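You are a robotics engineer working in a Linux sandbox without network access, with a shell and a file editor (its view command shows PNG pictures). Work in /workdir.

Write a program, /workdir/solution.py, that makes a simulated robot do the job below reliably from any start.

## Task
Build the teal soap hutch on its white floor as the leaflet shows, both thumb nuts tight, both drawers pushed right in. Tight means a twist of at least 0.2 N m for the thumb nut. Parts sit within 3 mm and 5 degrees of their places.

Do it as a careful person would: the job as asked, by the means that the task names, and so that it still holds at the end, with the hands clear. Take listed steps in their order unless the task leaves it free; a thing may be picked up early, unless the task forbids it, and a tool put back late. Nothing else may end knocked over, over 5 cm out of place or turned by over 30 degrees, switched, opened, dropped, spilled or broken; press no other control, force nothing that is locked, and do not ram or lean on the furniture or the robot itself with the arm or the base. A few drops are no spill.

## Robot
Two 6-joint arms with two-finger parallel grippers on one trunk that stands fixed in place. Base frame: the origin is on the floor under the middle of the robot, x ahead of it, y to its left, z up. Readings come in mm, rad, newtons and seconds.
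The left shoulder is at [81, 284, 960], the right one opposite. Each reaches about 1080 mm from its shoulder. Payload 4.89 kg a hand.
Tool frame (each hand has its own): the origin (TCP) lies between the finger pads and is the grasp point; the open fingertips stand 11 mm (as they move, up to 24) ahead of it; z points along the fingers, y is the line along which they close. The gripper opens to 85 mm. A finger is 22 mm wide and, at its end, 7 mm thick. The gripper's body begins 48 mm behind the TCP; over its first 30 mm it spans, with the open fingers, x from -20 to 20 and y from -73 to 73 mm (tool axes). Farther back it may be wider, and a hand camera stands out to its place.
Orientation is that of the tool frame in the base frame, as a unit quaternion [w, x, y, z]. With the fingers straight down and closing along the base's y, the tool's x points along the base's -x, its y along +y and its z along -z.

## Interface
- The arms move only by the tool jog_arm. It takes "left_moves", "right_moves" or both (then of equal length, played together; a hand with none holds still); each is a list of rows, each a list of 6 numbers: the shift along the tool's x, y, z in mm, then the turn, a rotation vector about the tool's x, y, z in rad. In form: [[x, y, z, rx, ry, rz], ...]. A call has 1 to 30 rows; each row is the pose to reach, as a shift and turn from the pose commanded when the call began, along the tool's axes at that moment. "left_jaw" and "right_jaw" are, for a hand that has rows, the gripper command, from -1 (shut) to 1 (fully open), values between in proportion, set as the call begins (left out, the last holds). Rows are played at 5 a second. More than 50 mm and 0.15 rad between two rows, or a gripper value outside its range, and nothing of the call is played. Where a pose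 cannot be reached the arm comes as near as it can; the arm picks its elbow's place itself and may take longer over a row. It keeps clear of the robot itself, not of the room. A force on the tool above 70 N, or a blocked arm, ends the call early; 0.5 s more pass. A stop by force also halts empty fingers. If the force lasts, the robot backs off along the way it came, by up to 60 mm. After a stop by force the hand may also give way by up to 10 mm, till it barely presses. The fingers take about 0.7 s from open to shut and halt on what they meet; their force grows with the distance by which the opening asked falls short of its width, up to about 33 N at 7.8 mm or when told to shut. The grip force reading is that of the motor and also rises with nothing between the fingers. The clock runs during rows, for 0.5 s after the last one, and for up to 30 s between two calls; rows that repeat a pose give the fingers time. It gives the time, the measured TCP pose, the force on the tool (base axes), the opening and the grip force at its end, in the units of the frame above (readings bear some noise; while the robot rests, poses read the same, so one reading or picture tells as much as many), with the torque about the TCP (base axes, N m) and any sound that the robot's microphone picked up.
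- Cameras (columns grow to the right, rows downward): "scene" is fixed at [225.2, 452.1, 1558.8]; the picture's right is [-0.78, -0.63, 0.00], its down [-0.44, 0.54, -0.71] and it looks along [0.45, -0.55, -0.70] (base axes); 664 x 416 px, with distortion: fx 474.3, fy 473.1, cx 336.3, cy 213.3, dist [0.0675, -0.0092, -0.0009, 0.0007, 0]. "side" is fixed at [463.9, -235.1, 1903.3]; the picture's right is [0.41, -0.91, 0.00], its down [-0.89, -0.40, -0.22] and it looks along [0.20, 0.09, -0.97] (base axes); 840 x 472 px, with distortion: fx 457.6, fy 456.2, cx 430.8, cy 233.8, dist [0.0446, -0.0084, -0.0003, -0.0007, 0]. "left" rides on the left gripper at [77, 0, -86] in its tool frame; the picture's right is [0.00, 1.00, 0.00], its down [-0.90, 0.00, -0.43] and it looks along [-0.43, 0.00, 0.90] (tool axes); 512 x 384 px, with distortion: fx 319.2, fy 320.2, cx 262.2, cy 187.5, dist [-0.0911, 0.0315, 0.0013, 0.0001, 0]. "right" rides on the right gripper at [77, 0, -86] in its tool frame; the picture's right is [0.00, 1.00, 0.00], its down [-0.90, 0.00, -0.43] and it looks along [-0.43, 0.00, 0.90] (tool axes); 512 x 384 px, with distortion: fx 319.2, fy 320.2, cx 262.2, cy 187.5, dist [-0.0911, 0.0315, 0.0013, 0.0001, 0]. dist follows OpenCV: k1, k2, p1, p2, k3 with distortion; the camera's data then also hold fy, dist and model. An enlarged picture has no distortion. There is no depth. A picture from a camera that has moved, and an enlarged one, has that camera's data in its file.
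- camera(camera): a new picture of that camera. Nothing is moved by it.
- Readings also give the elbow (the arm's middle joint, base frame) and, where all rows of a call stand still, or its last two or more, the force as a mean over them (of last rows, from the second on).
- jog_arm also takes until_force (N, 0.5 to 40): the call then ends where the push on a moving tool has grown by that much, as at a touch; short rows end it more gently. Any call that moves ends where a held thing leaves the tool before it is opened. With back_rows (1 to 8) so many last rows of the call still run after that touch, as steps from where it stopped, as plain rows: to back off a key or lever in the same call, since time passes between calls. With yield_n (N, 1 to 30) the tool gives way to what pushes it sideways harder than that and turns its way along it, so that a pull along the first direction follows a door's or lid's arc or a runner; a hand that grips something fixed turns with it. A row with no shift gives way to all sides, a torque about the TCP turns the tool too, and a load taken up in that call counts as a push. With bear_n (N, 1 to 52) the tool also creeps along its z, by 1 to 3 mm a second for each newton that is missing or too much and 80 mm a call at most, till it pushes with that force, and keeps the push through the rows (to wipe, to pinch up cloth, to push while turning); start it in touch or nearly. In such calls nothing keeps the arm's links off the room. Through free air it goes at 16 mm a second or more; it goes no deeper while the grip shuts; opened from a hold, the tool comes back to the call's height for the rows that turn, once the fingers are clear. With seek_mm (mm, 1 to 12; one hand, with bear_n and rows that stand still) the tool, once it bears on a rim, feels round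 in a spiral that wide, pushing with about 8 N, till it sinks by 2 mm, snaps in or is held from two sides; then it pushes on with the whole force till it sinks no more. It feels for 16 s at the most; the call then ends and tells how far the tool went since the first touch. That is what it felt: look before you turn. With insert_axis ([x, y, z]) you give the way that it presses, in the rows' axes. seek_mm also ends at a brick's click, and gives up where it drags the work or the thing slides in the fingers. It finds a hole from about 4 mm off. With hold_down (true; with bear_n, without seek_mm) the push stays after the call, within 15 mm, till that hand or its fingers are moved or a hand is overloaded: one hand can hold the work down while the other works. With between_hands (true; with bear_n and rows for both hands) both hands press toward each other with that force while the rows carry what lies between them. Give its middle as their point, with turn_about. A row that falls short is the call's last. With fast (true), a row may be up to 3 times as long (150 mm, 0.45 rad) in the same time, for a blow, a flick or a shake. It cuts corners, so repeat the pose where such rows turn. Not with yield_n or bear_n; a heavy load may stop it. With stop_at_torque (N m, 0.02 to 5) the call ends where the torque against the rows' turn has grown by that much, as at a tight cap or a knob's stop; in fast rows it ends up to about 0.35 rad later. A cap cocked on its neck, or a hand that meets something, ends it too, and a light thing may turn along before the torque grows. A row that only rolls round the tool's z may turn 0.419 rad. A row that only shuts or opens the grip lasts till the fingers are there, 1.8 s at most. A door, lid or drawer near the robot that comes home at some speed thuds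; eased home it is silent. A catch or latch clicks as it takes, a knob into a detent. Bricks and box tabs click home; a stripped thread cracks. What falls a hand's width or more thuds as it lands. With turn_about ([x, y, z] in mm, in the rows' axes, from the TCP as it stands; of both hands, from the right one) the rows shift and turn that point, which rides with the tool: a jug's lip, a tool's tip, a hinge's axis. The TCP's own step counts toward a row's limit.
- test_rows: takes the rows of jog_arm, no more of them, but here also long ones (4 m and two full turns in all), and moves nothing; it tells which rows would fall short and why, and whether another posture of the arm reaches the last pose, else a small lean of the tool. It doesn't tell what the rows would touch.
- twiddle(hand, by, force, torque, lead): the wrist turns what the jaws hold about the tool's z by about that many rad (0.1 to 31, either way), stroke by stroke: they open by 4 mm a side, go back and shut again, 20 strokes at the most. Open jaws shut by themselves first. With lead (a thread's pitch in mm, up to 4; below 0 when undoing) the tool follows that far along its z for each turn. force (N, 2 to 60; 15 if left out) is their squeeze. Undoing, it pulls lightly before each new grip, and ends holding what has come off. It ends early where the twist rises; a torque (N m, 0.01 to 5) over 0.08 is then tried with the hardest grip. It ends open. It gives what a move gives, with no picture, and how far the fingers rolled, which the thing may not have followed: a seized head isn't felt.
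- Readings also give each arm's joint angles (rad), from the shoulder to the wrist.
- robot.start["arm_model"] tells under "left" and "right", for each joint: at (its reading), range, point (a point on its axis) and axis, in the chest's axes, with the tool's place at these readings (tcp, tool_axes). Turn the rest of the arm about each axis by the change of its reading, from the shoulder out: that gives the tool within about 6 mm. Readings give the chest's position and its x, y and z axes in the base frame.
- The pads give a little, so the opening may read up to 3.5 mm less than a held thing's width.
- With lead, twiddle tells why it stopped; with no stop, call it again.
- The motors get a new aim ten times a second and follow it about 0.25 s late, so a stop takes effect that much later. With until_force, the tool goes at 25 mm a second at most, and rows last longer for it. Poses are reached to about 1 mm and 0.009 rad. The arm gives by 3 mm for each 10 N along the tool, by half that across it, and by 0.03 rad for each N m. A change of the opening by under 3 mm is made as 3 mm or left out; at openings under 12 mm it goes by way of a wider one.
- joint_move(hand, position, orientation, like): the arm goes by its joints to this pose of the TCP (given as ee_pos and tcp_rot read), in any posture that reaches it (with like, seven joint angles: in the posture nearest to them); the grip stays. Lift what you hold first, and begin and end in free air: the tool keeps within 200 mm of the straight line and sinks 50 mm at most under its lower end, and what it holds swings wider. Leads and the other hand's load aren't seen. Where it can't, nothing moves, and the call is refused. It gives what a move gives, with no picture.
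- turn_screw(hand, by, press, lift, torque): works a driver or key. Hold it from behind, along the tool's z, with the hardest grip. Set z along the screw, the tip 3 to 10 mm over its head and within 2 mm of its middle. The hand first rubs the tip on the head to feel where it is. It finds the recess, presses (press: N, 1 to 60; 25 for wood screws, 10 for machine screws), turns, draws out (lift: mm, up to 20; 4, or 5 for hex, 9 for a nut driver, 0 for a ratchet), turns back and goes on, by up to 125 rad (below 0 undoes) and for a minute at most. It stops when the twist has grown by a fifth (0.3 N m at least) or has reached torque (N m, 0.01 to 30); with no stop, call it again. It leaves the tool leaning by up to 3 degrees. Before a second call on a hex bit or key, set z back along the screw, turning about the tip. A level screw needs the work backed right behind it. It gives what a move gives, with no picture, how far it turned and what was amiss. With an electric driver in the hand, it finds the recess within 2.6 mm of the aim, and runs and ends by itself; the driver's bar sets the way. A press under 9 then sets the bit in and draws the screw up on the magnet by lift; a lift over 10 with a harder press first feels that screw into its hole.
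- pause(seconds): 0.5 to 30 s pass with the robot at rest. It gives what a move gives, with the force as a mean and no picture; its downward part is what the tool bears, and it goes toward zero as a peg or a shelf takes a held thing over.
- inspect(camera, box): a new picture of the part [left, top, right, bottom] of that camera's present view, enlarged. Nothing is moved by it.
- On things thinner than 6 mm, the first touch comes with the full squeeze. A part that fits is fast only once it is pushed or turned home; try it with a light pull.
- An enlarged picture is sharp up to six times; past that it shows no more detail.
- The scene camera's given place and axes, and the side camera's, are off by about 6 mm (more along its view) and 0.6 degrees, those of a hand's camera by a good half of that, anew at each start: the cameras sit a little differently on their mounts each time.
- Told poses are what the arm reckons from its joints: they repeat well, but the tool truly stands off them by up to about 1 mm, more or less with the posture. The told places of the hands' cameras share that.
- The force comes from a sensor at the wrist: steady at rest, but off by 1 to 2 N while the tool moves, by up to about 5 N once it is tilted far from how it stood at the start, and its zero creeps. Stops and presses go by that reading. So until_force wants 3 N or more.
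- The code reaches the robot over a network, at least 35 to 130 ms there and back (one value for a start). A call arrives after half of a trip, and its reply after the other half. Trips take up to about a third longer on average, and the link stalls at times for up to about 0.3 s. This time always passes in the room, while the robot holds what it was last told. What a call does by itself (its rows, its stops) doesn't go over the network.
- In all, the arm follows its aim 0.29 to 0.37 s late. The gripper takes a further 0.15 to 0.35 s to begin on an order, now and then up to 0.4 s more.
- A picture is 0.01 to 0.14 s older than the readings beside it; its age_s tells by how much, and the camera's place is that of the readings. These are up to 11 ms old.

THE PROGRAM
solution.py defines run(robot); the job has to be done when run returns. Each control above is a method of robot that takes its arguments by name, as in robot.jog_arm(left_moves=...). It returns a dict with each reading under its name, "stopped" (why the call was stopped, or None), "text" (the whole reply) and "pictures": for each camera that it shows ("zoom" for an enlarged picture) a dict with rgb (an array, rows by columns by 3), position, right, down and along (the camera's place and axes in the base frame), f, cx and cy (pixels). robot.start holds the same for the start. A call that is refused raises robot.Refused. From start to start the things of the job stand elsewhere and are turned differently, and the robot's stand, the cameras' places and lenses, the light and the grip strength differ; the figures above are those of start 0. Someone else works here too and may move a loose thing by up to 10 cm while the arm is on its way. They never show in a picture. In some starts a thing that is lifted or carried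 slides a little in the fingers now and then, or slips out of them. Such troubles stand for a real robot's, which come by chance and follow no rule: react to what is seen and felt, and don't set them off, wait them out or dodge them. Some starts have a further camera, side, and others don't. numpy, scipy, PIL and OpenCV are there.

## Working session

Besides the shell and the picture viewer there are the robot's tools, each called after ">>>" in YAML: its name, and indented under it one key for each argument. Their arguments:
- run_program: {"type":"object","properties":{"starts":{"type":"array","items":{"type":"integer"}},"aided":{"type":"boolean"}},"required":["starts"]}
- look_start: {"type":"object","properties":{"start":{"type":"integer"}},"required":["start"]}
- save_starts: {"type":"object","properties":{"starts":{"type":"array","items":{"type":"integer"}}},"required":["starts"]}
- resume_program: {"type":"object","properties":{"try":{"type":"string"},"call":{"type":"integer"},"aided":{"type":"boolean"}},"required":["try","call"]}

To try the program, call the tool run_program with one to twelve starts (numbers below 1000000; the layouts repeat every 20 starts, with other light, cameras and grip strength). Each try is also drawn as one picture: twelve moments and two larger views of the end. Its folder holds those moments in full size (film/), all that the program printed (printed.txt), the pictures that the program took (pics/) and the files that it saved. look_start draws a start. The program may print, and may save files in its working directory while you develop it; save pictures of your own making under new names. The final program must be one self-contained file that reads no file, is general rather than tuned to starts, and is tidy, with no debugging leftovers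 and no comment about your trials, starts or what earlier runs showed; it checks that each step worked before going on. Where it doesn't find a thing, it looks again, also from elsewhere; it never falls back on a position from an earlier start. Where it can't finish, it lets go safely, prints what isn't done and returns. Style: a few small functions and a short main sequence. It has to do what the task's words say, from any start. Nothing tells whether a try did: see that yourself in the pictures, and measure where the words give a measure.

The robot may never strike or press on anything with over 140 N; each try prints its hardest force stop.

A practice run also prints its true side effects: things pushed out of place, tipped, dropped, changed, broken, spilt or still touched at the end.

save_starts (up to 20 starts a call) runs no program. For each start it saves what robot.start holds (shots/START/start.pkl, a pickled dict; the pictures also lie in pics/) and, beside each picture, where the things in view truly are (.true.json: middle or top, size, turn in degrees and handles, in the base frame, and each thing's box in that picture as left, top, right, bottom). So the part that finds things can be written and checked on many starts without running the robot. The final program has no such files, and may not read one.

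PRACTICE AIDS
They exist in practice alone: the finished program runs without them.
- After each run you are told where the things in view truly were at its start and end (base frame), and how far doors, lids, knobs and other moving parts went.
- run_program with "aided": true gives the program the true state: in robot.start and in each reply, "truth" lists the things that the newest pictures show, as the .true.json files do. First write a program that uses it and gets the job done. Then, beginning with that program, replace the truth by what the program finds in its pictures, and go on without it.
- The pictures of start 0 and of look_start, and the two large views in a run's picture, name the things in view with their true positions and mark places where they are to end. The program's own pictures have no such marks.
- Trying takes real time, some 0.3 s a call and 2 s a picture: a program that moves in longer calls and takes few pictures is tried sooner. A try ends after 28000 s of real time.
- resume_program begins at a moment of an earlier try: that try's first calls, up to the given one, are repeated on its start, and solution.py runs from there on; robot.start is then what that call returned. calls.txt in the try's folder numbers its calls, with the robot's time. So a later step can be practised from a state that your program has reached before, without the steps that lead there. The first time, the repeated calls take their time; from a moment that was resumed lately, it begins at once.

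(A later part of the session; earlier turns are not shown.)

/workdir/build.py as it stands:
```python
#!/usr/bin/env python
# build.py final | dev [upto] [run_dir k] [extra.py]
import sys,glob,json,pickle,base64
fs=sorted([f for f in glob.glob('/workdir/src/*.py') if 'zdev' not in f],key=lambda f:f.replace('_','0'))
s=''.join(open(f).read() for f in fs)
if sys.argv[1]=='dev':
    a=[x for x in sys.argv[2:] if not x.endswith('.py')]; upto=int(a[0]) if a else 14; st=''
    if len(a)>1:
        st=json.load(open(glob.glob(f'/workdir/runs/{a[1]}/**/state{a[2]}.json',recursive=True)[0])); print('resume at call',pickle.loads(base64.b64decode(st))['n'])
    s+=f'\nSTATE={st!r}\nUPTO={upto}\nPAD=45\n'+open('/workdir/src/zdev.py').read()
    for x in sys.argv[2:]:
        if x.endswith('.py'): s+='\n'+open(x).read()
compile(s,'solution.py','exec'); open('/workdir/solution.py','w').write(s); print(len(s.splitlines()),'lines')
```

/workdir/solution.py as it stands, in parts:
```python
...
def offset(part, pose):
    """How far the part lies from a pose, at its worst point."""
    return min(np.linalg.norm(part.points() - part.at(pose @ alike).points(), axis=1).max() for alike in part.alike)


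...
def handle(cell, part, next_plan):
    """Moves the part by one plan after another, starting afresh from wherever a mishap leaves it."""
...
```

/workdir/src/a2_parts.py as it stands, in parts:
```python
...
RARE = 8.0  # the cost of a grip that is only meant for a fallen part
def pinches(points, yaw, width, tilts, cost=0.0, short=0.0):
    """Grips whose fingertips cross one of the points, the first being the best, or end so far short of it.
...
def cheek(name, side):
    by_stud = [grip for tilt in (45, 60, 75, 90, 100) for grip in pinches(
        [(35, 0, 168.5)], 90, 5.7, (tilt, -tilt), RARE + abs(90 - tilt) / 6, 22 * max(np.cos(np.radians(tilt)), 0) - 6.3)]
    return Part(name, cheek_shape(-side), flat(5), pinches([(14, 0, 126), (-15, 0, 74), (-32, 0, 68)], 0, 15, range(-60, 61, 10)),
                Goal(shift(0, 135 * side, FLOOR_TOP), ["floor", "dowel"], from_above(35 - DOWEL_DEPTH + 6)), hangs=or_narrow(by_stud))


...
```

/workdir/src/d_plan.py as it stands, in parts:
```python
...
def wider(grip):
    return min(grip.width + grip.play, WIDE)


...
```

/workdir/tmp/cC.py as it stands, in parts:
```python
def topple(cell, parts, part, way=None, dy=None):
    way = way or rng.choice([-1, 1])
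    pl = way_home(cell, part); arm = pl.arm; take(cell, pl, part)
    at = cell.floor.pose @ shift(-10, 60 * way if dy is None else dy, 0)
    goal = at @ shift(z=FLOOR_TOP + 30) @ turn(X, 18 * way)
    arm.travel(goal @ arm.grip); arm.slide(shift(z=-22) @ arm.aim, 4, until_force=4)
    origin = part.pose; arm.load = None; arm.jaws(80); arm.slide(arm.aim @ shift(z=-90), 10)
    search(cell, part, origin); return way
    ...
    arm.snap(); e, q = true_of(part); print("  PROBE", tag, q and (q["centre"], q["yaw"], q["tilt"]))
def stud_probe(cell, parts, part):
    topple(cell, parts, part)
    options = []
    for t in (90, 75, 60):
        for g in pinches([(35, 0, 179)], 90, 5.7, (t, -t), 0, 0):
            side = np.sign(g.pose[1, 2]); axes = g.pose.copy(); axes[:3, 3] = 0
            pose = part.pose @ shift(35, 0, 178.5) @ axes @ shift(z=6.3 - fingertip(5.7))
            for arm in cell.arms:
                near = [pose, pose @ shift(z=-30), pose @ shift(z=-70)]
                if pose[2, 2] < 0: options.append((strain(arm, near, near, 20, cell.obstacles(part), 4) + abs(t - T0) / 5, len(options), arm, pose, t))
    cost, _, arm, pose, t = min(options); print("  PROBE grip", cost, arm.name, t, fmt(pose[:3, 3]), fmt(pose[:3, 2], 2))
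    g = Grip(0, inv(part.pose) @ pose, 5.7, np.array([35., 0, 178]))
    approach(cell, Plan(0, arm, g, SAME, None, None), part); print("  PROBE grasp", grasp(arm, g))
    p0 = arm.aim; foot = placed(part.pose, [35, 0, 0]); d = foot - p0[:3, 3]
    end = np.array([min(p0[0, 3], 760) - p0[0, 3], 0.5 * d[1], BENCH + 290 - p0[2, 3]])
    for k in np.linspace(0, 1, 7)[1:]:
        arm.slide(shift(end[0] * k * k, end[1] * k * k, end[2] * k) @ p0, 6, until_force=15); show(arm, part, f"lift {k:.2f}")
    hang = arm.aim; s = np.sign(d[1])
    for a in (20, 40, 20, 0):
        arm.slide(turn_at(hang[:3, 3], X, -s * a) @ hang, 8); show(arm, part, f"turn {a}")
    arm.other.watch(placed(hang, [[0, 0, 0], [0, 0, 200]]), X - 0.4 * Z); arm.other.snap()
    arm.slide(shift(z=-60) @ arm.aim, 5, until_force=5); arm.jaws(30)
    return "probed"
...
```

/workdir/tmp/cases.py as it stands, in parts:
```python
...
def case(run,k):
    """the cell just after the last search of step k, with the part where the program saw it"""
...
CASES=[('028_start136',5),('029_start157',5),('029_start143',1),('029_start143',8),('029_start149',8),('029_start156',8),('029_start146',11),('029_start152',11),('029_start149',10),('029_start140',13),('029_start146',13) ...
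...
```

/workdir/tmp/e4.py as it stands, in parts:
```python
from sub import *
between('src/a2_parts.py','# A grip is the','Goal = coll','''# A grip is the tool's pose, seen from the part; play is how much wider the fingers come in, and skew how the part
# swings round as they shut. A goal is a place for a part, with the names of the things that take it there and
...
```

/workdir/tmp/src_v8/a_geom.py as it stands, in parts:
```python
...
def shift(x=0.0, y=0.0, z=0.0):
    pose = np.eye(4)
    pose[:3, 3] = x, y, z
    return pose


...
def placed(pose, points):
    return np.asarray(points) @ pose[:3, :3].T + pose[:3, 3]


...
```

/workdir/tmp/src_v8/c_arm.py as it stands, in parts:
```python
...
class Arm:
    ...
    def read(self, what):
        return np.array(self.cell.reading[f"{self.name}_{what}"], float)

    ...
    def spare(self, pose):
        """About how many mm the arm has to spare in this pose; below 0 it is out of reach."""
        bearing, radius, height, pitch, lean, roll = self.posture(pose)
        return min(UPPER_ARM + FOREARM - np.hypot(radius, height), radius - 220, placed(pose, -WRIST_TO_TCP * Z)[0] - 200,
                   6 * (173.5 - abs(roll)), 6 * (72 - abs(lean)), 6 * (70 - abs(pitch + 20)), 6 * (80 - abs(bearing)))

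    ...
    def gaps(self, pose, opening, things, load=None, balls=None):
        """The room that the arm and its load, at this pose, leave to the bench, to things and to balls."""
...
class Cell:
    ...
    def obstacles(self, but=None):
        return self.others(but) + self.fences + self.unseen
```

```bash
cd /workdir; cat src/c_arm.py
```

```text
# ---------------------------------------------------------------- the arms

UPPER_ARM, FOREARM, WRIST_OFFSET, WRIST_LINK, WRIST_TO_TCP = 425, 392, 134, 100, 242
WIDE = 85.0


@functools.lru_cache
def gripper(opening):
    return Thing("gripper", hand_shape(opening))


class Arm:
    """One arm with its gripper and camera.

    Its posture is told by six numbers: the bearing, radius and height of the wrist, seen from
    the shoulder, and the pitch, lean and roll of the tool.
    """

    def __init__(self, cell, name, side):
        self.cell, self.name, self.side = cell, name, side
        self.shoulder = shift(*cell.reading["chest position"]) @ shift(60, 420 * side)
        self.lens = Picture(cell.reading["pictures"][name], SAME)
        self.camera, self.mount = inv(self.pose) @ self.lens.pose, SAME
        self.aim, self.load, self.grip = self.pose, None, None
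        self.rest = shift(430, 470 * side, BENCH + 420) @ fingers_down(0, 10)

    def read(self, what):
        return np.array(self.cell.reading[f"{self.name}_{what}"], float)

    @property
    def pose(self):
        pose = shift(*self.read("ee_pos"))
        pose[:3, :3] = Rotation.from_quat(np.roll(self.read("tcp_rot"), -1)).as_matrix()
        return pose

    @property
    def opening(self):
        return float(self.read("opening").clip(0, WIDE))

    @property
    def other(self):
        return next(arm for arm in self.cell.arms if arm is not self)

    def posture(self, pose):
        x, y, z = placed(inv(self.shoulder) @ pose, -WRIST_TO_TCP * Z)
        radius = np.sqrt(max(x * x + y * y - WRIST_OFFSET ** 2, 1))
        bearing = np.degrees(np.arctan2(y, x) + self.side * np.arctan2(WRIST_OFFSET, radius))
        axes = turn(Z, -bearing) @ pose @ turn(Y, 180)
        angles = np.arctan2(axes[0, 2], axes[2, 2]), np.arcsin(-axes[1, 2].clip(-1, 1)), np.arctan2(axes[1, 0], axes[1, 1])
        return np.r_[bearing, radius - WRIST_LINK * np.cos(angles[0]), z + WRIST_LINK * np.sin(angles[0]), np.degrees(angles)]

    def chain(self, posture):
        """The tool's pose in a posture, and balls (centre and radius) that fill out the arm."""
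        bearing, radius, height, pitch, lean, roll = posture
        plane, across = self.shoulder @ turn(Z, bearing), -self.side * WRIST_OFFSET
        link = plane @ shift(radius, across, height) @ turn(Y, pitch)
        hand = link @ shift(WRIST_LINK) @ turn(X, lean) @ turn(Z, roll) @ turn(Y, 180) @ shift(z=WRIST_TO_TCP)
        span = np.hypot(radius, height)
        rise = np.arctan2(height, radius) + np.arccos(min((span ** 2 + UPPER_ARM ** 2 - FOREARM ** 2) / (2 * span * UPPER_ARM), 1))
        elbow, wrist = UPPER_ARM * np.array([np.cos(rise), 0, np.sin(rise)]), np.array([radius, 0, height])
        centres = np.vstack([placed(plane, np.linspace(0.4 * elbow, elbow, 5) + across * Y), placed(plane, np.linspace(elbow, wrist, 8)),
                             placed(plane, np.linspace(wrist - 0.15 * across * Y, wrist + 0.7 * across * Y, 4)),
                             placed(link, np.outer((-20, 25, 70), X)),
                             placed(hand, np.outer((-265, -220, -175, -130), Z))])
        return hand, np.c_[centres, np.repeat([50, 62, 50], [12, 5, 7])]

    def spare(self, pose):
        """About how many mm the arm has to spare in this pose; below 0 it is out of reach."""
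        bearing, radius, height, pitch, lean, roll = self.posture(pose)
        return min(UPPER_ARM + FOREARM - np.hypot(radius, height), radius - 220, placed(pose, -WRIST_TO_TCP * Z)[0] - 200,
                   6 * (173.5 - abs(roll)), 6 * (72 - abs(lean)), 6 * (70 - abs(pitch + 20)), 6 * (80 - abs(bearing)))

    def balls(self, pose):
        hand = [(0, 0, -10, 45), (0, 35, -70, 45), (0, -35, -70, 45), (70, 0, -98, 35)]
        return np.vstack([self.chain(self.posture(pose))[1], [(*placed(pose, ball[:3]), ball[3]) for ball in hand]])

    def gaps(self, pose, opening, things, load=None, balls=None):
        """The room that the arm and its load, at this pose, leave to the bench, to things and to balls."""
        dots = [placed(pose, gripper(round(opening)).dots)]
        dots += [load.at(pose @ inv(self.grip)).points()] if load else []
        body = np.vstack([np.insert(np.vstack(dots), 3, 0, axis=1), self.chain(self.posture(pose))[1]])
        low, high = body[:, :3] - body[:, 3:], body[:, :3] + body[:, 3:]
        gaps = [low[:, 2].min() - BENCH]
        for thing in things:
            corners = placed(thing.pose, thing.corners)
            close = body[((low < corners.max(0) + 50) & (high > corners.min(0) - 50)).all(1)]
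            gaps.append((thing.distance(close[:, :3]) - close[:, 3]).min() if len(close) else np.inf)
        if balls is not None:
            gaps.append((cdist(body[:, :3], balls[:, :3]) - body[:, 3:] - balls[:, 3]).min() - 65)
        return np.array(gaps)

    def call(self, control, **options):
        reading = self.cell.reading
        try:
            reading.update(getattr(self.cell.robot, control)(**options))
        except self.cell.robot.Refused as refusal:
            raise Trouble(f"the {self.name} arm refused: {refusal}")
        for arm in self.cell.arms:
            if arm.load and (arm.opening < 2 or "left the tool" in reading["text"]):
                part, arm.load, self.aim = arm.load, None, self.pose
                arm.jaws(arm.opening + 10)
                raise Trouble(f"the {part.name} slipped out of the fingers")
            if arm.load:
                arm.load.pose = arm.pose @ inv(arm.grip)
        return reading["stopped"] or ("out of reach" if "out of reach" in reading["text"] else None)

    def play(self, poses, opening=None, **options):
        """Moves the tool through the poses, one a row; gives why it was stopped, if it was."""
        if opening is not None:
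            options[f"{self.name}_jaw"] = float(np.clip(2 * opening / WIDE - 1, -1, 1))
        for k in range(0, len(poses), 30):
            rows = [step_between(self.aim, pose).tolist() for pose in poses[k:k + 30]]
            stopped = self.call("jog_arm", **{f"{self.name}_moves": rows}, **options)
            self.aim = self.pose if stopped or "bear_n" in options else self.aim @ twist(rows[-1])
            if stopped:
                return stopped
        return None

    def slide(self, goal, stride=25.0, **options):
        """Moves the tool in a straight line, by stride a row."""
        step = step_between(self.aim, goal)
        count = int(max(np.linalg.norm(step[:3]), np.linalg.norm(step[3:]) * 300) / stride) + 1
        return self.play([self.aim @ twist(step * k / count) for k in range(1, count + 1)], **options)

    def sync(self):
        """In free air the tool stands near its aim; this keeps the aim as reckoned from drifting."""
        self.aim = self.aim @ twist(0.3 * step_between(self.aim, self.pose))

    def jaws(self, opening):
        self.play([self.aim] * 3, opening)

    def bypasses(self, goal):
        """Postures that lead to the goal, higher up or nearer to the robot than the straight way, each list with its cost."""
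        ends, options = np.array([self.posture(self.aim), self.posture(goal)]), []
        for up, back, level in itertools.product((0, 50, 110, 180, 260), (0, 90, 190), (False, True)):
            vias = ends + [0, -back, up, 0, 0, 0]
            if level:
                vias[:, 1:3] = np.c_[np.minimum(ends[:, 1], vias[:, 1].max()), np.maximum(ends[:, 2], vias[:, 2].min())]
            cost = np.abs(vias - ends).sum() / 600
            vias[:, 1] = np.minimum(vias[:, 1], np.sqrt(np.maximum((UPPER_ARM + FOREARM - 12) ** 2 - vias[:, 2] ** 2, 0)))
            options.append((cost, [ends[0], *vias, ends[1]] if cost else ends))
        return sorted(options, key=lambda option: option[0])[1:]

    def risk(self, pose, gaps):
        """What it costs to pass a pose with these gaps. A load is carried well clear of things, but low and over the bench."""
        if not self.load:
            return np.exp(1.5 - gaps / 7).sum()
        inside = placed(pose @ inv(self.grip), self.load.corners.mean(0))[0] - self.cell.span[0][0]
        return np.exp(2.7 - gaps / 11).sum() + max(gaps[0] - 70, 0) / 200 + np.exp(1.3 - inside / 15)

    def route(self, goal):
        """Rows that lead to the goal, over and in front of what is in the way, or None."""
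        things, balls = self.cell.obstacles(self.load), self.other.balls(self.other.pose)
        needed = np.minimum(self.gaps(self.aim, self.opening, things, self.load, balls) - 0.5, 2)
        best, least = None, np.inf
        for cost, postures in self.bypasses(goal):
            poses = self.rows_through(postures) if cost < least else []
            for pose in poses[:-1]:
                gaps = self.gaps(pose, self.opening, things, self.load, balls)
                cost += self.risk(pose, gaps) if (gaps > needed).all() else np.inf
                if cost >= least:
                    break
            if cost < least:
                best, least = poses, cost
        return best

    def rows_through(self, postures):
        poses = []
        for a, b in zip(postures, postures[1:]):
            marks = [self.chain(posture)[0] for posture in np.linspace(a, b, 9)]
            longest = max(max(np.array(apart(*pair)) / (36, 6.5)) for pair in zip(marks, marks[1:]))
            poses += [self.chain(posture)[0] for posture in np.linspace(a, b, int(8 * longest) + 2)[1:]]
        return poses

    def travel(self, goal, opening=None):
        """Takes the tool through free air to the goal; the other arm makes room if it has to."""
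        poses = self.route(goal)
        stopped = self.play(poses + [goal], opening) if poses else "no free way"
        if stopped in ("no free way", "out of reach") and not self.other.load and self.other.park():
            return self.travel(goal, opening)
        if not stopped and apart(self.pose, goal)[0] > 4:
            self.aim = self.pose
            stopped = self.slide(goal, 5)
        if stopped:
            raise Blocked(f"the {self.name} arm did not get there: {stopped}")
        self.sync()

    def park(self):
        """Takes the arm out of the way; tells whether it had to move."""
        if apart(self.pose, self.rest)[0] < 20 or not self.route(self.rest):
            return False
        self.travel(self.rest, WIDE)
        return True

    def snap(self, points=None, detail=1.0):
        """A picture by this hand's camera, enlarged to show the points; at detail 1, a mm fills about 4 pixels at most."""
        low, high = np.zeros(2), self.lens.size
        if points is not None:
            self.lens.pose = self.pose @ self.camera
            pixels, depth = self.lens.project(points)
            pixels = pixels.clip(0, high)
            half = np.maximum(np.ptp(pixels, axis=0) / 2 + 10, high * np.clip(42 / detail / depth.mean(), 1 / 12, 1))
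            middle = (pixels.min(0) + pixels.max(0)) / 2
            low, high = np.maximum(middle - half, 0), np.minimum(middle + half, high)
        reply = self.cell.robot.inspect(camera=self.name, box=[int(v) for v in (*low, *high)])
        picture = Picture(reply["pictures"]["zoom"], self.mount)
        picture.hands = [gripper(round(arm.opening)).at(arm.pose) for arm in self.cell.arms]
        return picture

    def eye_pose(self, target, yaw, pitch, distance):
        """The tool's pose from which the camera sees the target a little off the fingers."""
        sight = self.camera @ turn(X, 5)
        pose = fingers_down(yaw, pitch - np.degrees(np.arccos(sight[2, 2])))
        return shift(*(target - placed(pose @ sight, distance * Z))) @ pose

    def watch(self, points, way, distance=420.0, keep_off=()):
        """Takes the camera to where it has a free view of the points, from about the given way."""
        target, options = points.mean(0), []
        balls = np.vstack([self.other.balls(pose) for pose in (self.other.pose, *keep_off)])
        for yaw, pitch, far in itertools.product(range(-135, 136, 15), (15, 30, 42, 54, 66), (1, 1.3, 1.7, 2.2)):
            pose = self.eye_pose(target, yaw, pitch, far * distance)
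            if self.spare(pose) > 25:
                eye = (pose @ self.camera)[:3, 3]
                rays = np.linspace(points, eye, 20)[2:]
                hidden = (cdist(rays.reshape(-1, 3), balls[:, :3]) < balls[:, 3]).any(1).reshape(len(rays), -1)
                for thing in self.cell.things:
                    hidden |= (thing.distance(rays.reshape(-1, 3)) < 0).reshape(hidden.shape)
                cost = 1 - unit(target - eye) @ unit(way) + 0.3 * far + hidden.any(0).mean()
                options.append((cost + apart(self.pose, pose)[0] / 4000, len(options), pose))
        for _, _, pose in sorted(options):
            if self.gaps(pose, WIDE, self.cell.obstacles(), balls=balls).min() > 25 and self.route(pose):
                with contextlib.suppress(Blocked):
                    return self.travel(pose, WIDE)
        raise Trouble(f"the {self.name} camera finds no view")


class Cell:
    """The robot, the things that it has seen, and fences round what else it must keep clear of."""

    def __init__(self, robot):
        self.robot, self.reading = robot, dict(robot.start)
        self.arms = [Arm(self, "left", 1), Arm(self, "right", -1)]
        self.floor = Thing("floor", floor_shape())
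        self.things, self.hutch, self.fences, self.span = [], [self.floor], [], (AREA_LOW, AREA_LOW + CELL * AREA_CELLS)
        self.unseen = [Thing("unseen", [box("bench", (550, 1200), both(2000), (0, 200))], shift(z=BENCH))]
        self.shots, self.first_shots = {arm: [] for arm in self.arms}, {}

    def others(self, but):
        return [thing for thing in self.things if thing is not but]

    def obstacles(self, but=None):
        return self.others(but) + self.fences + self.unseen
```

```bash
cd /workdir; python build.py dev; cd tmp; cat > w5.py <<'E'
from cases import *
def setpose(a,P,o):
    a.cell.reading[a.name+'_ee_pos']=P[:3,3].tolist(); a.cell.reading[a.name+'_tcp_rot']=np.roll(Rotation.from_matrix(P[:3,:3]).as_quat(),1).tolist(); a.cell.reading[a.name+'_opening']=o; a.aim=P
run,k=CASES[1]; c,parts,part,n=case(run,k)
for a in c.arms: setpose(a,a.rest,85)
print(np.round(part.pose,2), placed(part.pose,[35,0,178]), c.span)
for t in c.things: print(t.name, np.round(t.pose[:3,3]))
for g in part.hangs:
  for a in c.arms:
    pose=part.pose@g.pose
    near=[pose,pose@shift(z=-30),pose@shift(z=-70)]
    if pose[2,2]<0:
        G=np.array([a.gaps(p,wider(g),c.obstacles()) for p in near]).min(0); j=G.argmin()
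        print(a.name,round(g.cost,1),g.play,np.round(pose[:3,2],2),np.round(pose[:3,0],2),[round(a.spare(p)) for p in near],round(G.min(),1),(['bench']+[t.name for t in c.obstacles()])[j])
E
OMP_NUM_THREADS=1 python w5.py
```

```text
1905 lines
[[  1.    0.    0.1 907.2]
 [  0.1  -0.3  -1.  225.9]
 [  0.    1.   -0.3 808.5]
 [  0.    0.    0.    1. ]] [959.8  58.5 762.3] (array([ 650.9, -650.2]), array([1049.,  356.]))
floor [901. -80. 740.]
dowel strip [701. 275. 745.]
comb [881. 199. 745.]
rests [895. 135. 769.]
dowel [ 941. -215.  745.]
dowel [ 846. -215.  745.]
dowel [941.  55. 745.]
dowel [846.  55. 745.]
right cheek [ 901. -215.  758.]
left cheek [907. 226. 808.]
back panel [886. 334. 745.]
shelf [ 970. -427.  740.]
rod [895. 135. 769.]
roof [707. -69. 740.]
thumb nut [707. 144. 740.]
thumb nut [741. 270. 740.]
drawer [ 777. -308.  740.]
drawer [ 771. -537.  740.]
left 16.8 14 [-0.1  0.9 -0.5] [ 0.1 -0.5 -0.9] [-196, -213, -238] -49.0 right cheek
right 16.8 14 [-0.1  0.9 -0.5] [ 0.1 -0.5 -0.9] [-32, -27, -22] -62.4 right cheek
left 16.8 14 [-0.1  0.9 -0.5] [-0.1  0.5  0.9] [-196, -213, -238] -49.0 right cheek
right 16.8 14 [-0.1  0.9 -0.5] [-0.1  0.5  0.9] [-32, -27, -22] -62.4 right cheek
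left 15.2 14 [-0.1  0.7 -0.7] [ 0.1 -0.7 -0.7] [-155, -170, -190] -4.2 floor
right 15.2 14 [-0.1  0.7 -0.7] [ 0.1 -0.7 -0.7] [-37, -33, -29] -42.2 right cheek
left 15.2 14 [-0.1  0.7 -0.7] [-0.1  0.7  0.7] [-155, -170, -190] -4.2 floor
right 15.2 14 [-0.1  0.7 -0.7] [-0.1  0.7  0.7] [-37, -33, -29] -42.2 right cheek
left 14.0 14 [-0.1  0.5 -0.9] [ 0.1 -0.9 -0.5] [-117, -128, -143] -4.7 floor
right 14.0 14 [-0.1  0.5 -0.9] [ 0.1 -0.9 -0.5] [-50, -47, -45] -17.1 right cheek
left 14.0 14 [-0.1  0.5 -0.9] [-0.1  0.9  0.5] [-117, -128, -143] -4.7 floor
right 14.0 14 [-0.1  0.5 -0.9] [-0.1  0.9  0.5] [-50, -47, -45] -17.1 right cheek
left 13.1 14 [-0.   0.3 -1. ] [ 0.1 -1.  -0.3] [-80, -86, -96] -4.9 floor
right 13.1 14 [-0.   0.3 -1. ] [ 0.1 -1.  -0.3] [-69, -69, -70] -4.9 floor
left 13.1 14 [-0.   0.3 -1. ] [-0.1  1.   0.3] [-80, -86, -96] -4.9 floor
right 13.1 14 [-0.   0.3 -1. ] [-0.1  1.   0.3] [-69, -69, -70] -4.9 floor
left 15.9 14 [-0.   0.1 -1. ] [ 0.1 -1.  -0.1] [-56, -60, -67] -2.8 dowel
right 15.9 14 [-0.   0.1 -1. ] [ 0.1 -1.  -0.1] [-85, -87, -90] -2.8 dowel
left 15.9 14 [-0.   0.1 -1. ] [-0.1  1.   0.1] [-56, -60, -67] -2.8 dowel
right 15.9 14 [-0.   0.1 -1. ] [-0.1  1.   0.1] [-85, -87, -90] -2.8 dowel
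left 20.8 6 [-0.1  0.9 -0.5] [ 0.1 -0.5 -0.9] [-196, -213, -238] -49.0 right cheek
right 20.8 6 [-0.1  0.9 -0.5] [ 0.1 -0.5 -0.9] [-32, -27, -22] -62.4 right cheek
left 20.8 6 [-0.1  0.9 -0.5] [-0.1  0.5  0.9] [-196, -213, -238] -49.0 right cheek
right 20.8 6 [-0.1  0.9 -0.5] [-0.1  0.5  0.9] [-32, -27, -22] -62.4 right cheek
left 19.2 6 [-0.1  0.7 -0.7] [ 0.1 -0.7 -0.7] [-155, -170, -190] -4.3 floor
right 19.2 6 [-0.1  0.7 -0.7] [ 0.1 -0.7 -0.7] [-37, -33, -29] -42.2 right cheek
left 19.2 6 [-0.1  0.7 -0.7] [-0.1  0.7  0.7] [-155, -170, -190] -4.3 floor
right 19.2 6 [-0.1  0.7 -0.7] [-0.1  0.7  0.7] [-37, -33, -29] -42.2 right cheek
left 18.0 6 [-0.1  0.5 -0.9] [ 0.1 -0.9 -0.5] [-117, -128, -143] -4.9 floor
right 18.0 6 [-0.1  0.5 -0.9] [ 0.1 -0.9 -0.5] [-50, -47, -45] -17.1 right cheek
left 18.0 6 [-0.1  0.5 -0.9] [-0.1  0.9  0.5] [-117, -128, -143] -4.9 floor
right 18.0 6 [-0.1  0.5 -0.9] [-0.1  0.9  0.5] [-50, -47, -45] -17.1 right cheek
left 17.1 6 [-0.   0.3 -1. ] [ 0.1 -1.  -0.3] [-80, -86, -96] -5.1 floor
right 17.1 6 [-0.   0.3 -1. ] [ 0.1 -1.  -0.3] [-69, -69, -70] -5.1 floor
left 17.1 6 [-0.   0.3 -1. ] [-0.1  1.   0.3] [-80, -86, -96] -5.1 floor
right 17.1 6 [-0.   0.3 -1. ] [-0.1  1.   0.3] [-69, -69, -70] -5.1 floor
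left 19.9 6 [-0.   0.1 -1. ] [ 0.1 -1.  -0.1] [-56, -60, -67] -2.8 dowel
right 19.9 6 [-0.   0.1 -1. ] [ 0.1 -1.  -0.1] [-85, -87, -90] -2.8 dowel
left 19.9 6 [-0.   0.1 -1. ] [-0.1  1.   0.1] [-56, -60, -67] -2.8 dowel
right 19.9 6 [-0.   0.1 -1. ] [-0.1  1.   0.1] [-85, -87, -90] -2.8 dowel
```

```bash
cd /workdir; python - <<'E'
import re
p='src/a2_parts.py'; s=open(p).read()
s=s.replace("""    by_stud = [grip for tilt in (45, 60, 75, 90, 100) for grip in pinches(
        [(35, 0, 168.5)], 90, 5.7, (tilt, -tilt), RARE + abs(90 - tilt) / 6, 22 * max(np.cos(np.radians(tilt)), 0) - 6.3)]""",
"""    by_stud = [grip for tilt in range(50, 91, 10) for grip in pinches(
        [(35, 0, 168.5)], 90, 5.7, (tilt, -tilt), RARE + abs(70 - tilt) / 2, 22 * np.cos(np.radians(tilt)) - 6.3)]""")
open(p,'w').write(s)
E
python build.py dev; cd tmp; cat chaos.py; OMP_NUM_THREADS=1 python w4.py 0
```

```text
1905 lines
# chaos: injected drops
DROPS = {}; rng = None
_travel = Arm.travel
def travel_drop(self, goal, opening=None):
    if self.load is not None and DROPS.get(self.load, 0) > 0 and apart(self.pose, goal)[0] > 100:
        DROPS[self.load] -= 1; poses = self.route(goal) or []
        k = int(len(poses) * rng.uniform(0.0, 0.85)); self.play(poses[:k + 1])
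        print("  INJECT drop", self.load.name, "at", fmt(self.load.pose[:3, 3]))
        name = self.load.name; self.jaws(min(self.opening + 10, WIDE)); self.load = None; EVENTS.append(f'DROP#{R.n}'); raise Trouble(f'the {name} was dropped')
    return _travel(self, goal, opening)
Arm.travel = travel_drop
_way_home = way_home
def way_home(cell, part):
    pl = _way_home(cell, part)
    if pl: print(" PLAN", pl.arm.name, f"cost {pl.cost:.0f} w{pl.grip.width} play {pl.grip.play:.0f} skew {apart(SAME, pl.grip.skew)[1]:.0f} tilt {np.degrees(np.arccos(-pl.grip.pose[2, 2])):.0f}", "home" if pl.goal is part.home else fmt(pl.goal.pose[:3, 3]), pl.way.finish.__name__)
    return pl
def run(robot):
    global R, rng
    R = Counted(robot, 0); summary = []; t0 = time.time()
    rng = np.random.default_rng(int(robot.start["pictures"]["left"]["rgb"].astype(np.int64).sum()))
    cell = Cell(R); parts = all_parts(); find_all(cell, parts)
    for k, what in SCRIPT:
        part = parts[k]; n0 = R.n; print(f"== {k} {part.name} from call {R.n}")
        try:
            if callable(what): r = what(cell, parts, part)
            else:
                DROPS[part] = what; handle(cell, part, way_home); r = f"{offset(part, part.home.pose):.1f}"
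                part.pose = part.home.pose; cell.hutch.append(part)
            summary.append(f"{k}#{n0}:{r}")
        except Exception as e:
            summary.append(f"{k}#{n0}:FAILED#{R.n} " + "".join(traceback.format_exception(e)[-1:])[-70:].strip()); traceback.print_exc()
            for arm in cell.arms: stand_clear(arm)
            cell.things.remove(part)
            if k in (4, 5): break
    for arm in cell.arms: stand_clear(arm)
    print(" " * 60 * PAD + "\n" + " ".join(summary), "|", ", ".join(EVENTS), f"real {time.time() - t0:.0f}s")
def drag_test(cell, parts, part):
    for spot in spots(cell, part, SAME):
        if 20 < apart(spot, part.pose)[0] and (pl := dragged(cell, part, part.pads, spot)):
            print(" DRAG", fmt(part.pose[:3, 3]), fmt(spot[:3, 3]), apart(spot, part.pose)); drag(cell, pl, part)
            pl.arm.slide(pl.arm.aim @ shift(z=-30)); ok = glance(cell, pl.arm, part)
            return f"drag {ok} {fmt(step_between(spot, part.pose) * DEG)}"
def room(cell, parts, part):
    handle(cell, part, functools.partial(way_aside, built=parts[:9])); return "room"
028_start136 5 left cheek: left 13.836035745688813 2.0 [ 0.   0.9 -0.3] hoist 0.22261645744920394 [array([907.2,  81.6, 879.8]), array([797.7,  81.6, 989.8])] 1.0182764530181885
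  swing 0 -> [823.6 156.2 740. ] -45.0 up 1.0 cost 1.1 [ -40.2   63.4 -133.4] route 22 11s
  swing 30 -> [753.6 176.2 740. ] 0.0 up 1.0 cost 1.1 [ 16.3  37.  -64. ] route 12 6s
  swing 55 -> [743.6 176.2 740. ] 0.0 up 1.0 cost 0.0 [  3.6  14.6 -75.6] route 8 5s
  swing 80 -> [733.6 186.2 740. ] 15.0 up 1.0 cost 0.0 [ -3.4  -9.4 -70.4] route 3 6s
```

```bash
cd /workdir; cat src/zdev.py | head -135
```

```text
# ================= dev harness
import pickle, base64, time, traceback, os
np.set_printoptions(precision=1, suppress=True, linewidth=200)
DEG = np.array([1, 1, 1, 57.3, 57.3, 57.3])
def fmt(v, n=1): return "[" + " ".join(f"{x:.{n}f}" for x in np.ravel(v)) + "]"
class Counted:
    def __init__(s, robot, n=0): s.robot, s.n, s.start, s.Refused, s.truth, s.last = robot, n, robot.start, robot.Refused, [], None
    def __getattr__(s, name):
        def f(**kw):
            s.n += 1; r = getattr(s.robot, name)(**kw); s.truth = r.get("truth", s.truth)
            if name == "inspect": s.last = r["pictures"]["zoom"]["rgb"]
            return r
        return f
R = None; EVENTS = []; DUMP = True
_call = Arm.call
def call_logged(self, control, **o):
    try: st = _call(self, control, **o)
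    except Trouble as e:
        print(f"  #{R.n} LOST {e} at {fmt(self.pose[:3, 3])} ", [l for l in self.cell.reading['text'].split("\n") if "heard" in l]); EVENTS.append(f"LOST#{R.n}"); raise
    rows = o.get(self.name + "_moves", [[0] * 6])
    ex = {k: (np.round(v, 2).tolist()) for k, v in o.items() if not k.endswith("_moves") and k != "hand"}
    extra = [l for l in self.cell.reading["text"].split("\n") if not any(l.startswith(w) for w in ("stopped", "t:", "left_", "right_", "chest", "truth", "left joints", "right joints"))]
    print(f"  #{R.n} t{self.cell.reading['t']:.0f} {self.name[0]} n{len(rows)} {fmt(np.array(rows[-1]) * DEG)} {ex or ''} -> {fmt(self.pose[:3, 3])} F{fmt(self.read('ft_force'))} T{fmt(self.read('ft_torque'), 2)} o{self.opening:.1f} g{float(self.read('gripper_force')):.0f} {(st or '')[:22] + (st or '')[28:75]} {' '.join(extra).replace('approached as far as the arm can', '')[:200]}")
    return st
Arm.call = call_logged
_snap = Arm.snap
def snap_logged(self, *a):
    p = _snap(self, *a); p.rgb, p.n = R.last, R.n
    if DUMP: pickle.dump(dict(png=cv2.imencode(".jpg", p.rgb, [1, 97])[1], f=p.f, centre=p.centre, pose=p.pose, hands=[(a.opening, a.pose) for a in self.cell.arms], things=[(t.name, t.pose, t in self.cell.hutch) for t in self.cell.things], truth=R.truth), open(f"snap{R.n:04d}.pkl", "wb"))
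    return p
Arm.snap = snap_logged
def overlay(p, things, scene, k=1):
    im = p.rgb[:, :, ::-1].copy(); r = render(p, things + [t for t in scene if t not in things])
    for t in things:
        pts, px, ac, st, ap = outline(p, t, r)
        if not len(pts): continue
        o, w = nearest_peaks(contrast(p, px, ac, st, 4), np.zeros(len(px)), 0.8)
        for q, ww in zip(px, w):
            u, v = np.round(q).astype(int); im[v, u] = (0, 255, 0) if ww > 0.2 else (0, 0, 255)
    return im[::-1, ::-1]
_fit = fit; FITS = {}
def fit(pictures, scene, spreads, anchors=(), *a, **kw):
    before = {t: t.pose for t in spreads}; pb = [p.pose for p in pictures]
    out = _fit(pictures, scene, spreads, anchors, *a, **kw)
    if len(pictures) <= 3:
        print(f"  fit#{R.n}", *[f"{t.name} {out[0][t]:.2f} moved{fmt(step_between(before[t], t.pose) * DEG)}" for t in spreads], "cams", *[fmt(np.array(apart(a, p.pose)), 2) for a, p in zip(pb, pictures)])
        FITS[R.n] = max(FITS.get(R.n, 0), sum(out[0][t] for t in spreads))
        if spreads and FITS[R.n] == sum(out[0][t] for t in spreads): cv2.imwrite(f"fit{R.n:04d}.jpg", np.hstack([overlay(p, [*spreads, *anchors], scene) for p in pictures]), [1, 92])
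    return out
_choose = choose
def choose(cell, part, *a, **k):
    t0 = time.time(); pl = _choose(cell, part, *a, **k)
    if len(a) < 2: print(f" plan {part.name}:", pl and f"{pl.arm.name} cost {pl.cost:.1f} pt {fmt(pl.grip.point, 0)} tilt {np.degrees(np.arccos(-pl.grip.pose[2, 2])):.0f} lean {np.degrees(np.arccos(min(1, pl.way.held[0][2, 2]))):.0f} {pl.way.finish.__name__}", f"{time.time() - t0:.1f}s")
    return pl
_best_first = best_first
def best_first(options):
    c = _best_first(options)
    print(" cands", *[f"{s:.2f}@{fmt(p[:3, 3], 0)}{np.degrees(np.arctan2(p[1, 0], p[0, 0])):.0f}/{np.degrees(np.arccos(min(1, p[2, 2]))):.0f}" for s, p in c[:4]])
    return c
_look_round = look_round; LOOKS = []
def look_round(*a, **k):
    LOOKS[:] = _look_round(*a, **k); return list(LOOKS)
_close_look = close_look
def close_look(cell, part):
    r, P = _close_look(cell, part)
    print(f"  close look#{R.n} {r:.2f}", fmt(placed(P, part.corners.mean(0))), fmt(P[:3, 2], 2)); cv2.imwrite(f"fit{R.n:04d}.jpg", np.hstack([overlay(p, [part.at(P)], cell.others(part)) for p in LOOKS]), [1, 92])
    return r, P
def all_parts():
    return [*[dowel(h) for h in HOLES], cheek("right cheek", -1), cheek("left cheek", 1), panel(), shelf(), rod(), roof(), nut(-1), nut(1), drawer(1), drawer(-1)]
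def save_state(cell, parts, k):
    st = dict(span=cell.span, n=R.n, k=k, poses=[p.pose for p in parts], floor=cell.floor.pose, racks={t.name: t.pose for t in cell.things}, fences=[(t.name, t.boxes, t.pose) for t in cell.fences],
              arms=[(a.mount, a.camera, a.lens.f, a.lens.centre) for a in cell.arms])
    open(f"state{k}.json", "w").write(__import__("json").dumps(base64.b64encode(pickle.dumps(st)).decode()))
def load_state(robot, st):
    blank = dict(f=320, cx=256, cy=192, rgb=np.zeros((384, 512, 3)), position=[0, 0, 0], right=X, down=Y, along=Z)
    robot.start = dict(robot.start, pictures=dict(left=blank, right=blank)); cell = Cell(robot); parts = all_parts()
    for a, v in zip(cell.arms, st["arms"]): a.mount, a.camera, a.lens.f, a.lens.centre = v
    for p, P in zip(parts, st["poses"]): p.pose = P
    cell.floor.pose = st["floor"]; cell.things = [cell.floor, *(Thing(n, f(), st["racks"][n]) for n, f in (("dowel strip", strip_shape), ("comb", comb_shape), ("rests", rests_shape))), *parts]; cell.hutch += parts[:st["k"]]
    cell.fences = [Thing(n, [box("wood", *b.T) for b in bs], P) for n, bs, P in st["fences"]]
    cell.unseen = []; settle(cell, parts); cell.span = st.get("span", cell.span)
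    return cell, parts
_follow = follow
def follow(arm, poses, finish):
    name = arm.load.name; r = _follow(arm, poses, finish)
    if not r: EVENTS.append(f"jam {name[:7]}#{R.n}")
    return r
_likeness = likeness
def likeness(pictures, *a, **k):
    r = _likeness(pictures, *a, **k)
    if len(pictures) <= 3: print(f"     like {r[0]:.2f}")
    return r
TN = {"dowel": "hutch dowel", "shelf": "divided shelf", "rod": "gallery rod", "roof": "hutch roof", "drawer": "token drawer", "floor": "hutch floor"}
def true_of(t, pose=None):
    c = placed(t.pose if pose is None else pose, [0, 0, 14.75] if t.name == "floor" else t.corners.mean(0)); L = [q for q in (R.truth or []) if q["name"] == TN.get(t.name, t.name)]
    q = min(L, key=lambda q: np.linalg.norm(c - q["centre"]), default=None)
    return (np.full(3, np.nan), None) if q is None else (c - q["centre"], q)
_measure = measure
def measure(cell, plan, part, *a, **k):
    r = _measure(cell, plan, part, *a, **k); e, q = true_of(part); m = [true_of(t)[0] for t in cell.hutch if t.name in plan.goal.mates]
    m = [x for x in m if np.isfinite(x).all()]
    if q: print(f"  meas#{R.n} {part.name} {'held' if plan.arm.load else 'free'} err {fmt(e)} rel {fmt(e - np.mean(m, 0)) if m else ''} tilt {q['tilt']} yaw {q['yaw']} vs goal {fmt(step_between(plan.goal.pose, part.pose) * DEG)}")
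    return r
_search = search
def search(cell, part, *a):
    EVENTS.append(f"search {part.name[:7]}#{R.n}")
    try: return _search(cell, part, *a)
    finally: print("  truth", [(q["centre"], q["yaw"], q["tilt"]) for q in R.truth or [] if q["name"] == TN.get(part.name, part.name)], "mine", fmt(placed(part.pose, part.corners.mean(0))))
def run(robot):
    global R
    st = pickle.loads(base64.b64decode(STATE)) if STATE else None
    R = Counted(robot, st["n"] if st else 0); summary = []; t0 = time.time()
    try:
        if st: cell, parts = load_state(R, st)
        else:
            cell = Cell(R); parts = all_parts(); find_all(cell, parts)
            print(f"floor {fmt(step_between(SAME, cell.floor.pose) * DEG)} mounts " + " ".join(fmt(step_between(SAME, a.mount) * DEG) for a in cell.arms))
            print("== -1 room"); handle(cell, parts[9], functools.partial(way_aside, built=parts[:9]))
        for k in range(st["k"] if st else 0, UPTO):
            save_state(cell, parts, k); n0 = R.n; print(f"== {k} {parts[k].name} from call {R.n}")
            handle(cell, parts[k], way_home)
            summary.append(f"{k}#{n0}:{offset(parts[k], parts[k].home.pose):.1f}")
            parts[k].pose = parts[k].home.pose; cell.hutch.append(parts[k])
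        save_state(cell, parts, UPTO)
        summary.append(f"end #{R.n}")
    except Exception as e:
        summary.append(f"FAILED #{R.n} " + "".join(traceback.format_exception(e)[-2:])[-260:])
    for arm in cell.arms: stand_clear(arm)
    print((" " * 60 + "\n") * 0 + " " * 60 * PAD + "\n" + " ".join(summary), "|", ", ".join(EVENTS), f"real {time.time() - t0:.0f}s")
```

```bash
cd /workdir; python - <<'E'
s=open('tmp/cC.py').read()
s=s[:s.index('def stud_probe')]+'''def hoist_test(cell, parts, part):
    topple(cell, parts, part); handle(cell, part, way_home); r = f"{offset(part, part.home.pose):.1f}"
    part.pose = part.home.pose; cell.hutch.append(part); return r
SCRIPT = [(4, hoist_test)]
'''
open('tmp/cD.py','w').write(s)
E
python build.py dev tmp/chaos.py tmp/cD.py; python -c "import ast;ast.parse(open('solution.py').read())"
```

```text
1965 lines
```

>>> run_program:
  starts: [240,241,242,245]
  aided: true

```text
start 240: the program ran to its end; ended at 428 s after 113 calls; force stops 0; side effects: hutch right cheek on the floor; picture: runs/032_start240/film.png
truly, at the start (base frame, mm): hutch dowel middle [650.0, 279.0, 762.0], turned -90.0 degrees; hutch dowel middle [650.0, 243.0, 762.0], turned -90.0 degrees; hutch dowel middle [650.0, 207.0, 762.0], turned -90.0 degrees; hutch dowel middle [650.0, 171.0, 762.0], turned -90.0 degrees; left cheek middle [830.0, 216.0, 840.0], turned -90.0 degrees; right cheek middle [830.0, 154.0, 840.0], turned -90.0 degrees; back panel middle [835.0, 285.0, 826.0], turned 0.0 degrees; divided shelf middle [920.0, -451.0, 761.0], turned -101.0 degrees; token drawer middle [712.0, -386.0, 765.0], turned -87.0 degrees; token drawer middle [730.0, -624.0, 765.0], turned -2.0 degrees; gallery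 rod middle [845.0, 85.0, 769.0], turned 0.0 degrees; hutch roof middle [669.0, -140.0, 761.0], turned -91.0 degrees; thumb nut middle [684.0, 69.0, 748.0], turned -171.0 degrees; thumb nut middle [703.0, 151.0, 748.0], turned 168.0 degrees; hutch floor middle [850.0, -130.0, 755.0], turned -90.0 degrees
truly, at the end (base frame, mm): hutch dowel middle [650.0, 279.0, 762.0], turned -90.0 degrees; hutch dowel middle [650.0, 243.0, 762.0], turned -90.0 degrees; hutch dowel middle [650.0, 207.0, 762.0], turned -90.0 degrees; hutch dowel middle [650.0, 171.0, 762.0], turned -90.0 degrees; left cheek middle [830.0, 216.0, 840.0], turned -90.0 degrees; right cheek middle [379.0, 318.0, 9.0], turned 84.0 degrees; back panel middle [835.0, 285.0, 826.0], turned 0.0 degrees; divided shelf middle [920.0, -451.0, 761.0], turned -101.0 degrees; token drawer middle [712.0, -386.0, 765.0], turned -87.0 degrees; token drawer middle [730.0, -624.0, 765.0], turned -2.0 degrees; gallery rod middle [845.0, 85.0, 769.0], turned 0.0 degrees; hutch roof middle [663.0, -139.0, 761.0], turned -89.0 degrees; thumb nut middle [684.0, 69.0, 748.0], turned -171.0 degrees; thumb nut middle [703.0, 151.0, 748.0], turned 168.0 degrees
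                                                                                                                                                                                                                                                                                                                                                                                                                                                                                                                                                                                                                                                                                                                                                                                                                                                                                                                                                                                                                                                                                                                                                                                                                                                                                                                                                                                                                                                                                                                                                                                                                                                                                                                                                                                                                                                                                                                                                                                                                                                                                                                                                                                                                                                                                                                                                                                                                                                                         
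4#26:FAILED#111 <run_path>.Failure: the right cheek was not found again | search right c#36, search right c#78 real 1022s

start 241: the program ran to its end; ended at 441 s after 134 calls; force stops 0; side effects: none; picture: runs/032_start241/film.png
truly, at the start (base frame, mm): hutch dowel middle [650.0, 279.0, 762.0], turned -90.0 degrees; hutch dowel middle [650.0, 243.0, 762.0], turned -90.0 degrees; hutch dowel middle [650.0, 207.0, 762.0], turned -90.0 degrees; hutch dowel middle [650.0, 171.0, 762.0], turned -90.0 degrees; left cheek middle [830.0, 216.0, 840.0], turned -90.0 degrees; right cheek middle [830.0, 154.0, 840.0], turned -90.0 degrees; back panel middle [835.0, 285.0, 826.0], turned 0.0 degrees; divided shelf middle [910.0, -439.0, 761.0], turned -95.0 degrees; token drawer middle [702.0, -388.0, 765.0], turned -91.0 degrees; token drawer middle [701.0, -631.0, 765.0], turned -151.0 degrees; gallery rod middle [845.0, 85.0, 769.0], turned 0.0 degrees; hutch roof middle [670.0, -143.0, 761.0], turned -89.0 degrees; thumb nut middle [640.0, 78.0, 748.0], turned -66.0 degrees; thumb nut middle [696.0, 147.0, 748.0], turned 134.0 degrees
truly, at the end (base frame, mm): hutch dowel middle [650.0, 279.0, 762.0], turned -90.0 degrees; hutch dowel middle [650.0, 243.0, 762.0], turned -90.0 degrees; hutch dowel middle [650.0, 207.0, 762.0], turned -90.0 degrees; hutch dowel middle [650.0, 171.0, 762.0], turned -90.0 degrees; left cheek middle [830.0, 216.0, 840.0], turned -90.0 degrees; right cheek middle [670.0, -147.0, 768.0], turned -171.0 degrees; back panel middle [835.0, 285.0, 826.0], turned 0.0 degrees; divided shelf middle [910.0, -439.0, 761.0], turned -95.0 degrees; token drawer middle [702.0, -388.0, 765.0], turned -91.0 degrees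; token drawer middle [701.0, -631.0, 765.0], turned -151.0 degrees; gallery rod middle [845.0, 85.0, 769.0], turned 0.0 degrees; hutch roof middle [689.0, -150.0, 761.0], turned -81.0 degrees; thumb nut middle [640.0, 78.0, 748.0], turned -66.0 degrees; thumb nut middle [696.0, 147.0, 748.0], turned 134.0 degrees
                                                                                                                                                                                                                                                                                                                                                                                                                                                                                                                                                                                                                                                                                                                                                                                                                                                                                                                                                                                                                                                                                                                                                                                                                                                                                                                                                                                                                                                                                                                                                                                                                                                                                                                                                                                                                                                                                                                                                                                                                                                                                                                                                                    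                                                                                                                                                                                                                                                                                      
4#26:FAILED#132 <run_path>.Failure: the right cheek was not found again | search right c#36, jam right c#85, search right c#98 real 981s

start 242: the program ran to its end; ended at 422 s after 113 calls; force stops 0; side effects: none; picture: runs/032_start242/film.png
truly, at the start (base frame, mm): hutch dowel middle [650.0, 329.0, 762.0], turned -90.0 degrees; hutch dowel middle [650.0, 293.0, 762.0], turned -90.0 degrees; hutch dowel middle [650.0, 257.0, 762.0], turned -90.0 degrees; hutch dowel middle [650.0, 221.0, 762.0], turned -90.0 degrees; left cheek middle [830.0, 266.0, 840.0], turned -90.0 degrees; right cheek middle [830.0, 204.0, 840.0], turned -90.0 degrees; back panel middle [835.0, 335.0, 826.0], turned 0.0 degrees; divided shelf middle [908.0, -386.0, 761.0], turned 94.0 degrees; token drawer middle [712.0, -328.0, 765.0], turned -93.0 degrees; token drawer middle [690.0, -512.0, 765.0], turned -22.0 degrees; gallery rod middle [845.0, 135.0, 769.0], turned 0.0 degrees; hutch roof middle [685.0, -83.0, 761.0], turned -89.0 degrees; thumb nut middle [634.0, 114.0, 748.0], turned -106.0 degrees; thumb nut middle [709.0, 238.0, 748.0], turned 13.0 degrees; hutch floor middle [850.0, -80.0, 755.0], turned -90.0 degrees
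truly, at the end (base frame, mm): hutch dowel middle [650.0, 329.0, 762.0], turned -90.0 degrees; hutch dowel middle [650.0, 293.0, 762.0], turned -90.0 degrees; hutch dowel middle [650.0, 257.0, 762.0], turned -90.0 degrees; hutch dowel middle [650.0, 221.0, 762.0], turned -90.0 degrees; left cheek middle [830.0, 266.0, 840.0], turned -90.0 degrees; right cheek middle [683.0, -60.0, 792.0], turned -6.0 degrees; back panel middle [835.0, 335.0, 826.0], turned 0.0 degrees; divided shelf middle [908.0, -386.0, 761.0], turned 94.0 degrees; token drawer middle [712.0, -328.0, 765.0], turned -93.0 degrees; token drawer middle [690.0, -512.0, 765.0], turned -22.0 degrees; gallery rod middle [845.0, 135.0, 769.0], turned 0.0 degrees; hutch roof middle [663.0, -85.0, 761.0], turned -96.0 degrees; thumb nut middle [634.0, 114.0, 748.0], turned -106.0 degrees; thumb nut middle [709.0, 238.0, 748.0], turned 13.0 degrees
                                                                                                                                                                                                                                                                                                                                                                                                                                                                                                                                                                                                                                                                                                                                                                                                                                                                                                                                                                                                                                                                                                                                                                                                                                                                                                                                                                                                                                                                                                                                   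                                                                                                                                                                                                                                                                                                                                                                                                                                                                                                                                                                                                                                                                                                                                                                                                                                                                                                                                      
4#26:FAILED#111 <run_path>.Failure: the right cheek was not found again | search right c#36, search right c#77 real 1033s

start 245: the program ran to its end; ended at 999 s after 303 calls; force stops 0; side effects: none; picture: runs/032_start245/film.png
truly, at the start (base frame, mm): hutch dowel middle [650.0, 129.0, 762.0], turned -90.0 degrees; hutch dowel middle [650.0, 93.0, 762.0], turned -90.0 degrees; hutch dowel middle [650.0, 57.0, 762.0], turned -90.0 degrees; hutch dowel middle [650.0, 21.0, 762.0], turned -90.0 degrees; left cheek middle [830.0, 66.0, 840.0], turned -90.0 degrees; right cheek middle [830.0, 4.0, 840.0], turned -90.0 degrees; back panel middle [835.0, 135.0, 826.0], turned 0.0 degrees; divided shelf middle [905.0, -605.0, 761.0], turned -90.0 degrees; token drawer middle [699.0, -548.0, 765.0], turned -91.0 degrees; token drawer middle [711.0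, -755.0, 765.0], turned -33.0 degrees; gallery rod middle [845.0, -65.0, 769.0], turned 0.0 degrees; hutch roof middle [696.0, -259.0, 761.0], turned -91.0 degrees; thumb nut middle [632.0, -56.0, 748.0], turned 66.0 degrees; thumb nut middle [696.0, -11.0, 748.0], turned 9.0 degrees; hutch floor middle [850.0, -280.0, 755.0], turned -90.0 degrees
truly, at the end (base frame, mm): hutch dowel middle [650.0, 129.0, 762.0], turned -90.0 degrees; hutch dowel middle [650.0, 93.0, 762.0], turned -90.0 degrees; hutch dowel middle [650.0, 57.0, 762.0], turned -90.0 degrees; hutch dowel middle [650.0, 21.0, 762.0], turned -90.0 degrees; left cheek middle [830.0, 66.0, 840.0], turned -90.0 degrees; right cheek middle [684.0, -408.0, 770.0], turned 96.0 degrees; back panel middle [835.0, 135.0, 826.0], turned 0.0 degrees; divided shelf middle [905.0, -605.0, 761.0], turned -90.0 degrees; token drawer middle [699.0, -549.0, 765.0], turned -91.0 degrees; token drawer middle [711.0, -755.0, 765.0], turned -33.0 degrees; gallery rod middle [845.0, -65.0, 769.0], turned 0.0 degrees; hutch roof middle [680.0, -260.0, 761.0], turned -98.0 degrees; thumb nut middle [632.0, -56.0, 748.0], turned 66.0 degrees; thumb nut middle [696.0, -11.0, 748.0], turned 9.0 degrees
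                                                                                                                                                                                                                                                                                                                                                                                                                                                                                                                                                                                                                                                                                                                                                                                                                                                                                                                                                                                                                                                                                                                                                                                                                                                                                                                                                                                                                                                                                                                                                                                                                                                                                                                                                                                                                                                                                                                                                                                                                                                                                                                                                                                                                                                                                                   
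4#26:FAILED#302 <run_path>.Failure: the right cheek does not get to its place | search right c#36, search right c#77, search right c#117, search right c#141, search right c#165, search right c#189, search right c#213, search right c#237, search right c#261, search right c#285 real 1554s
```

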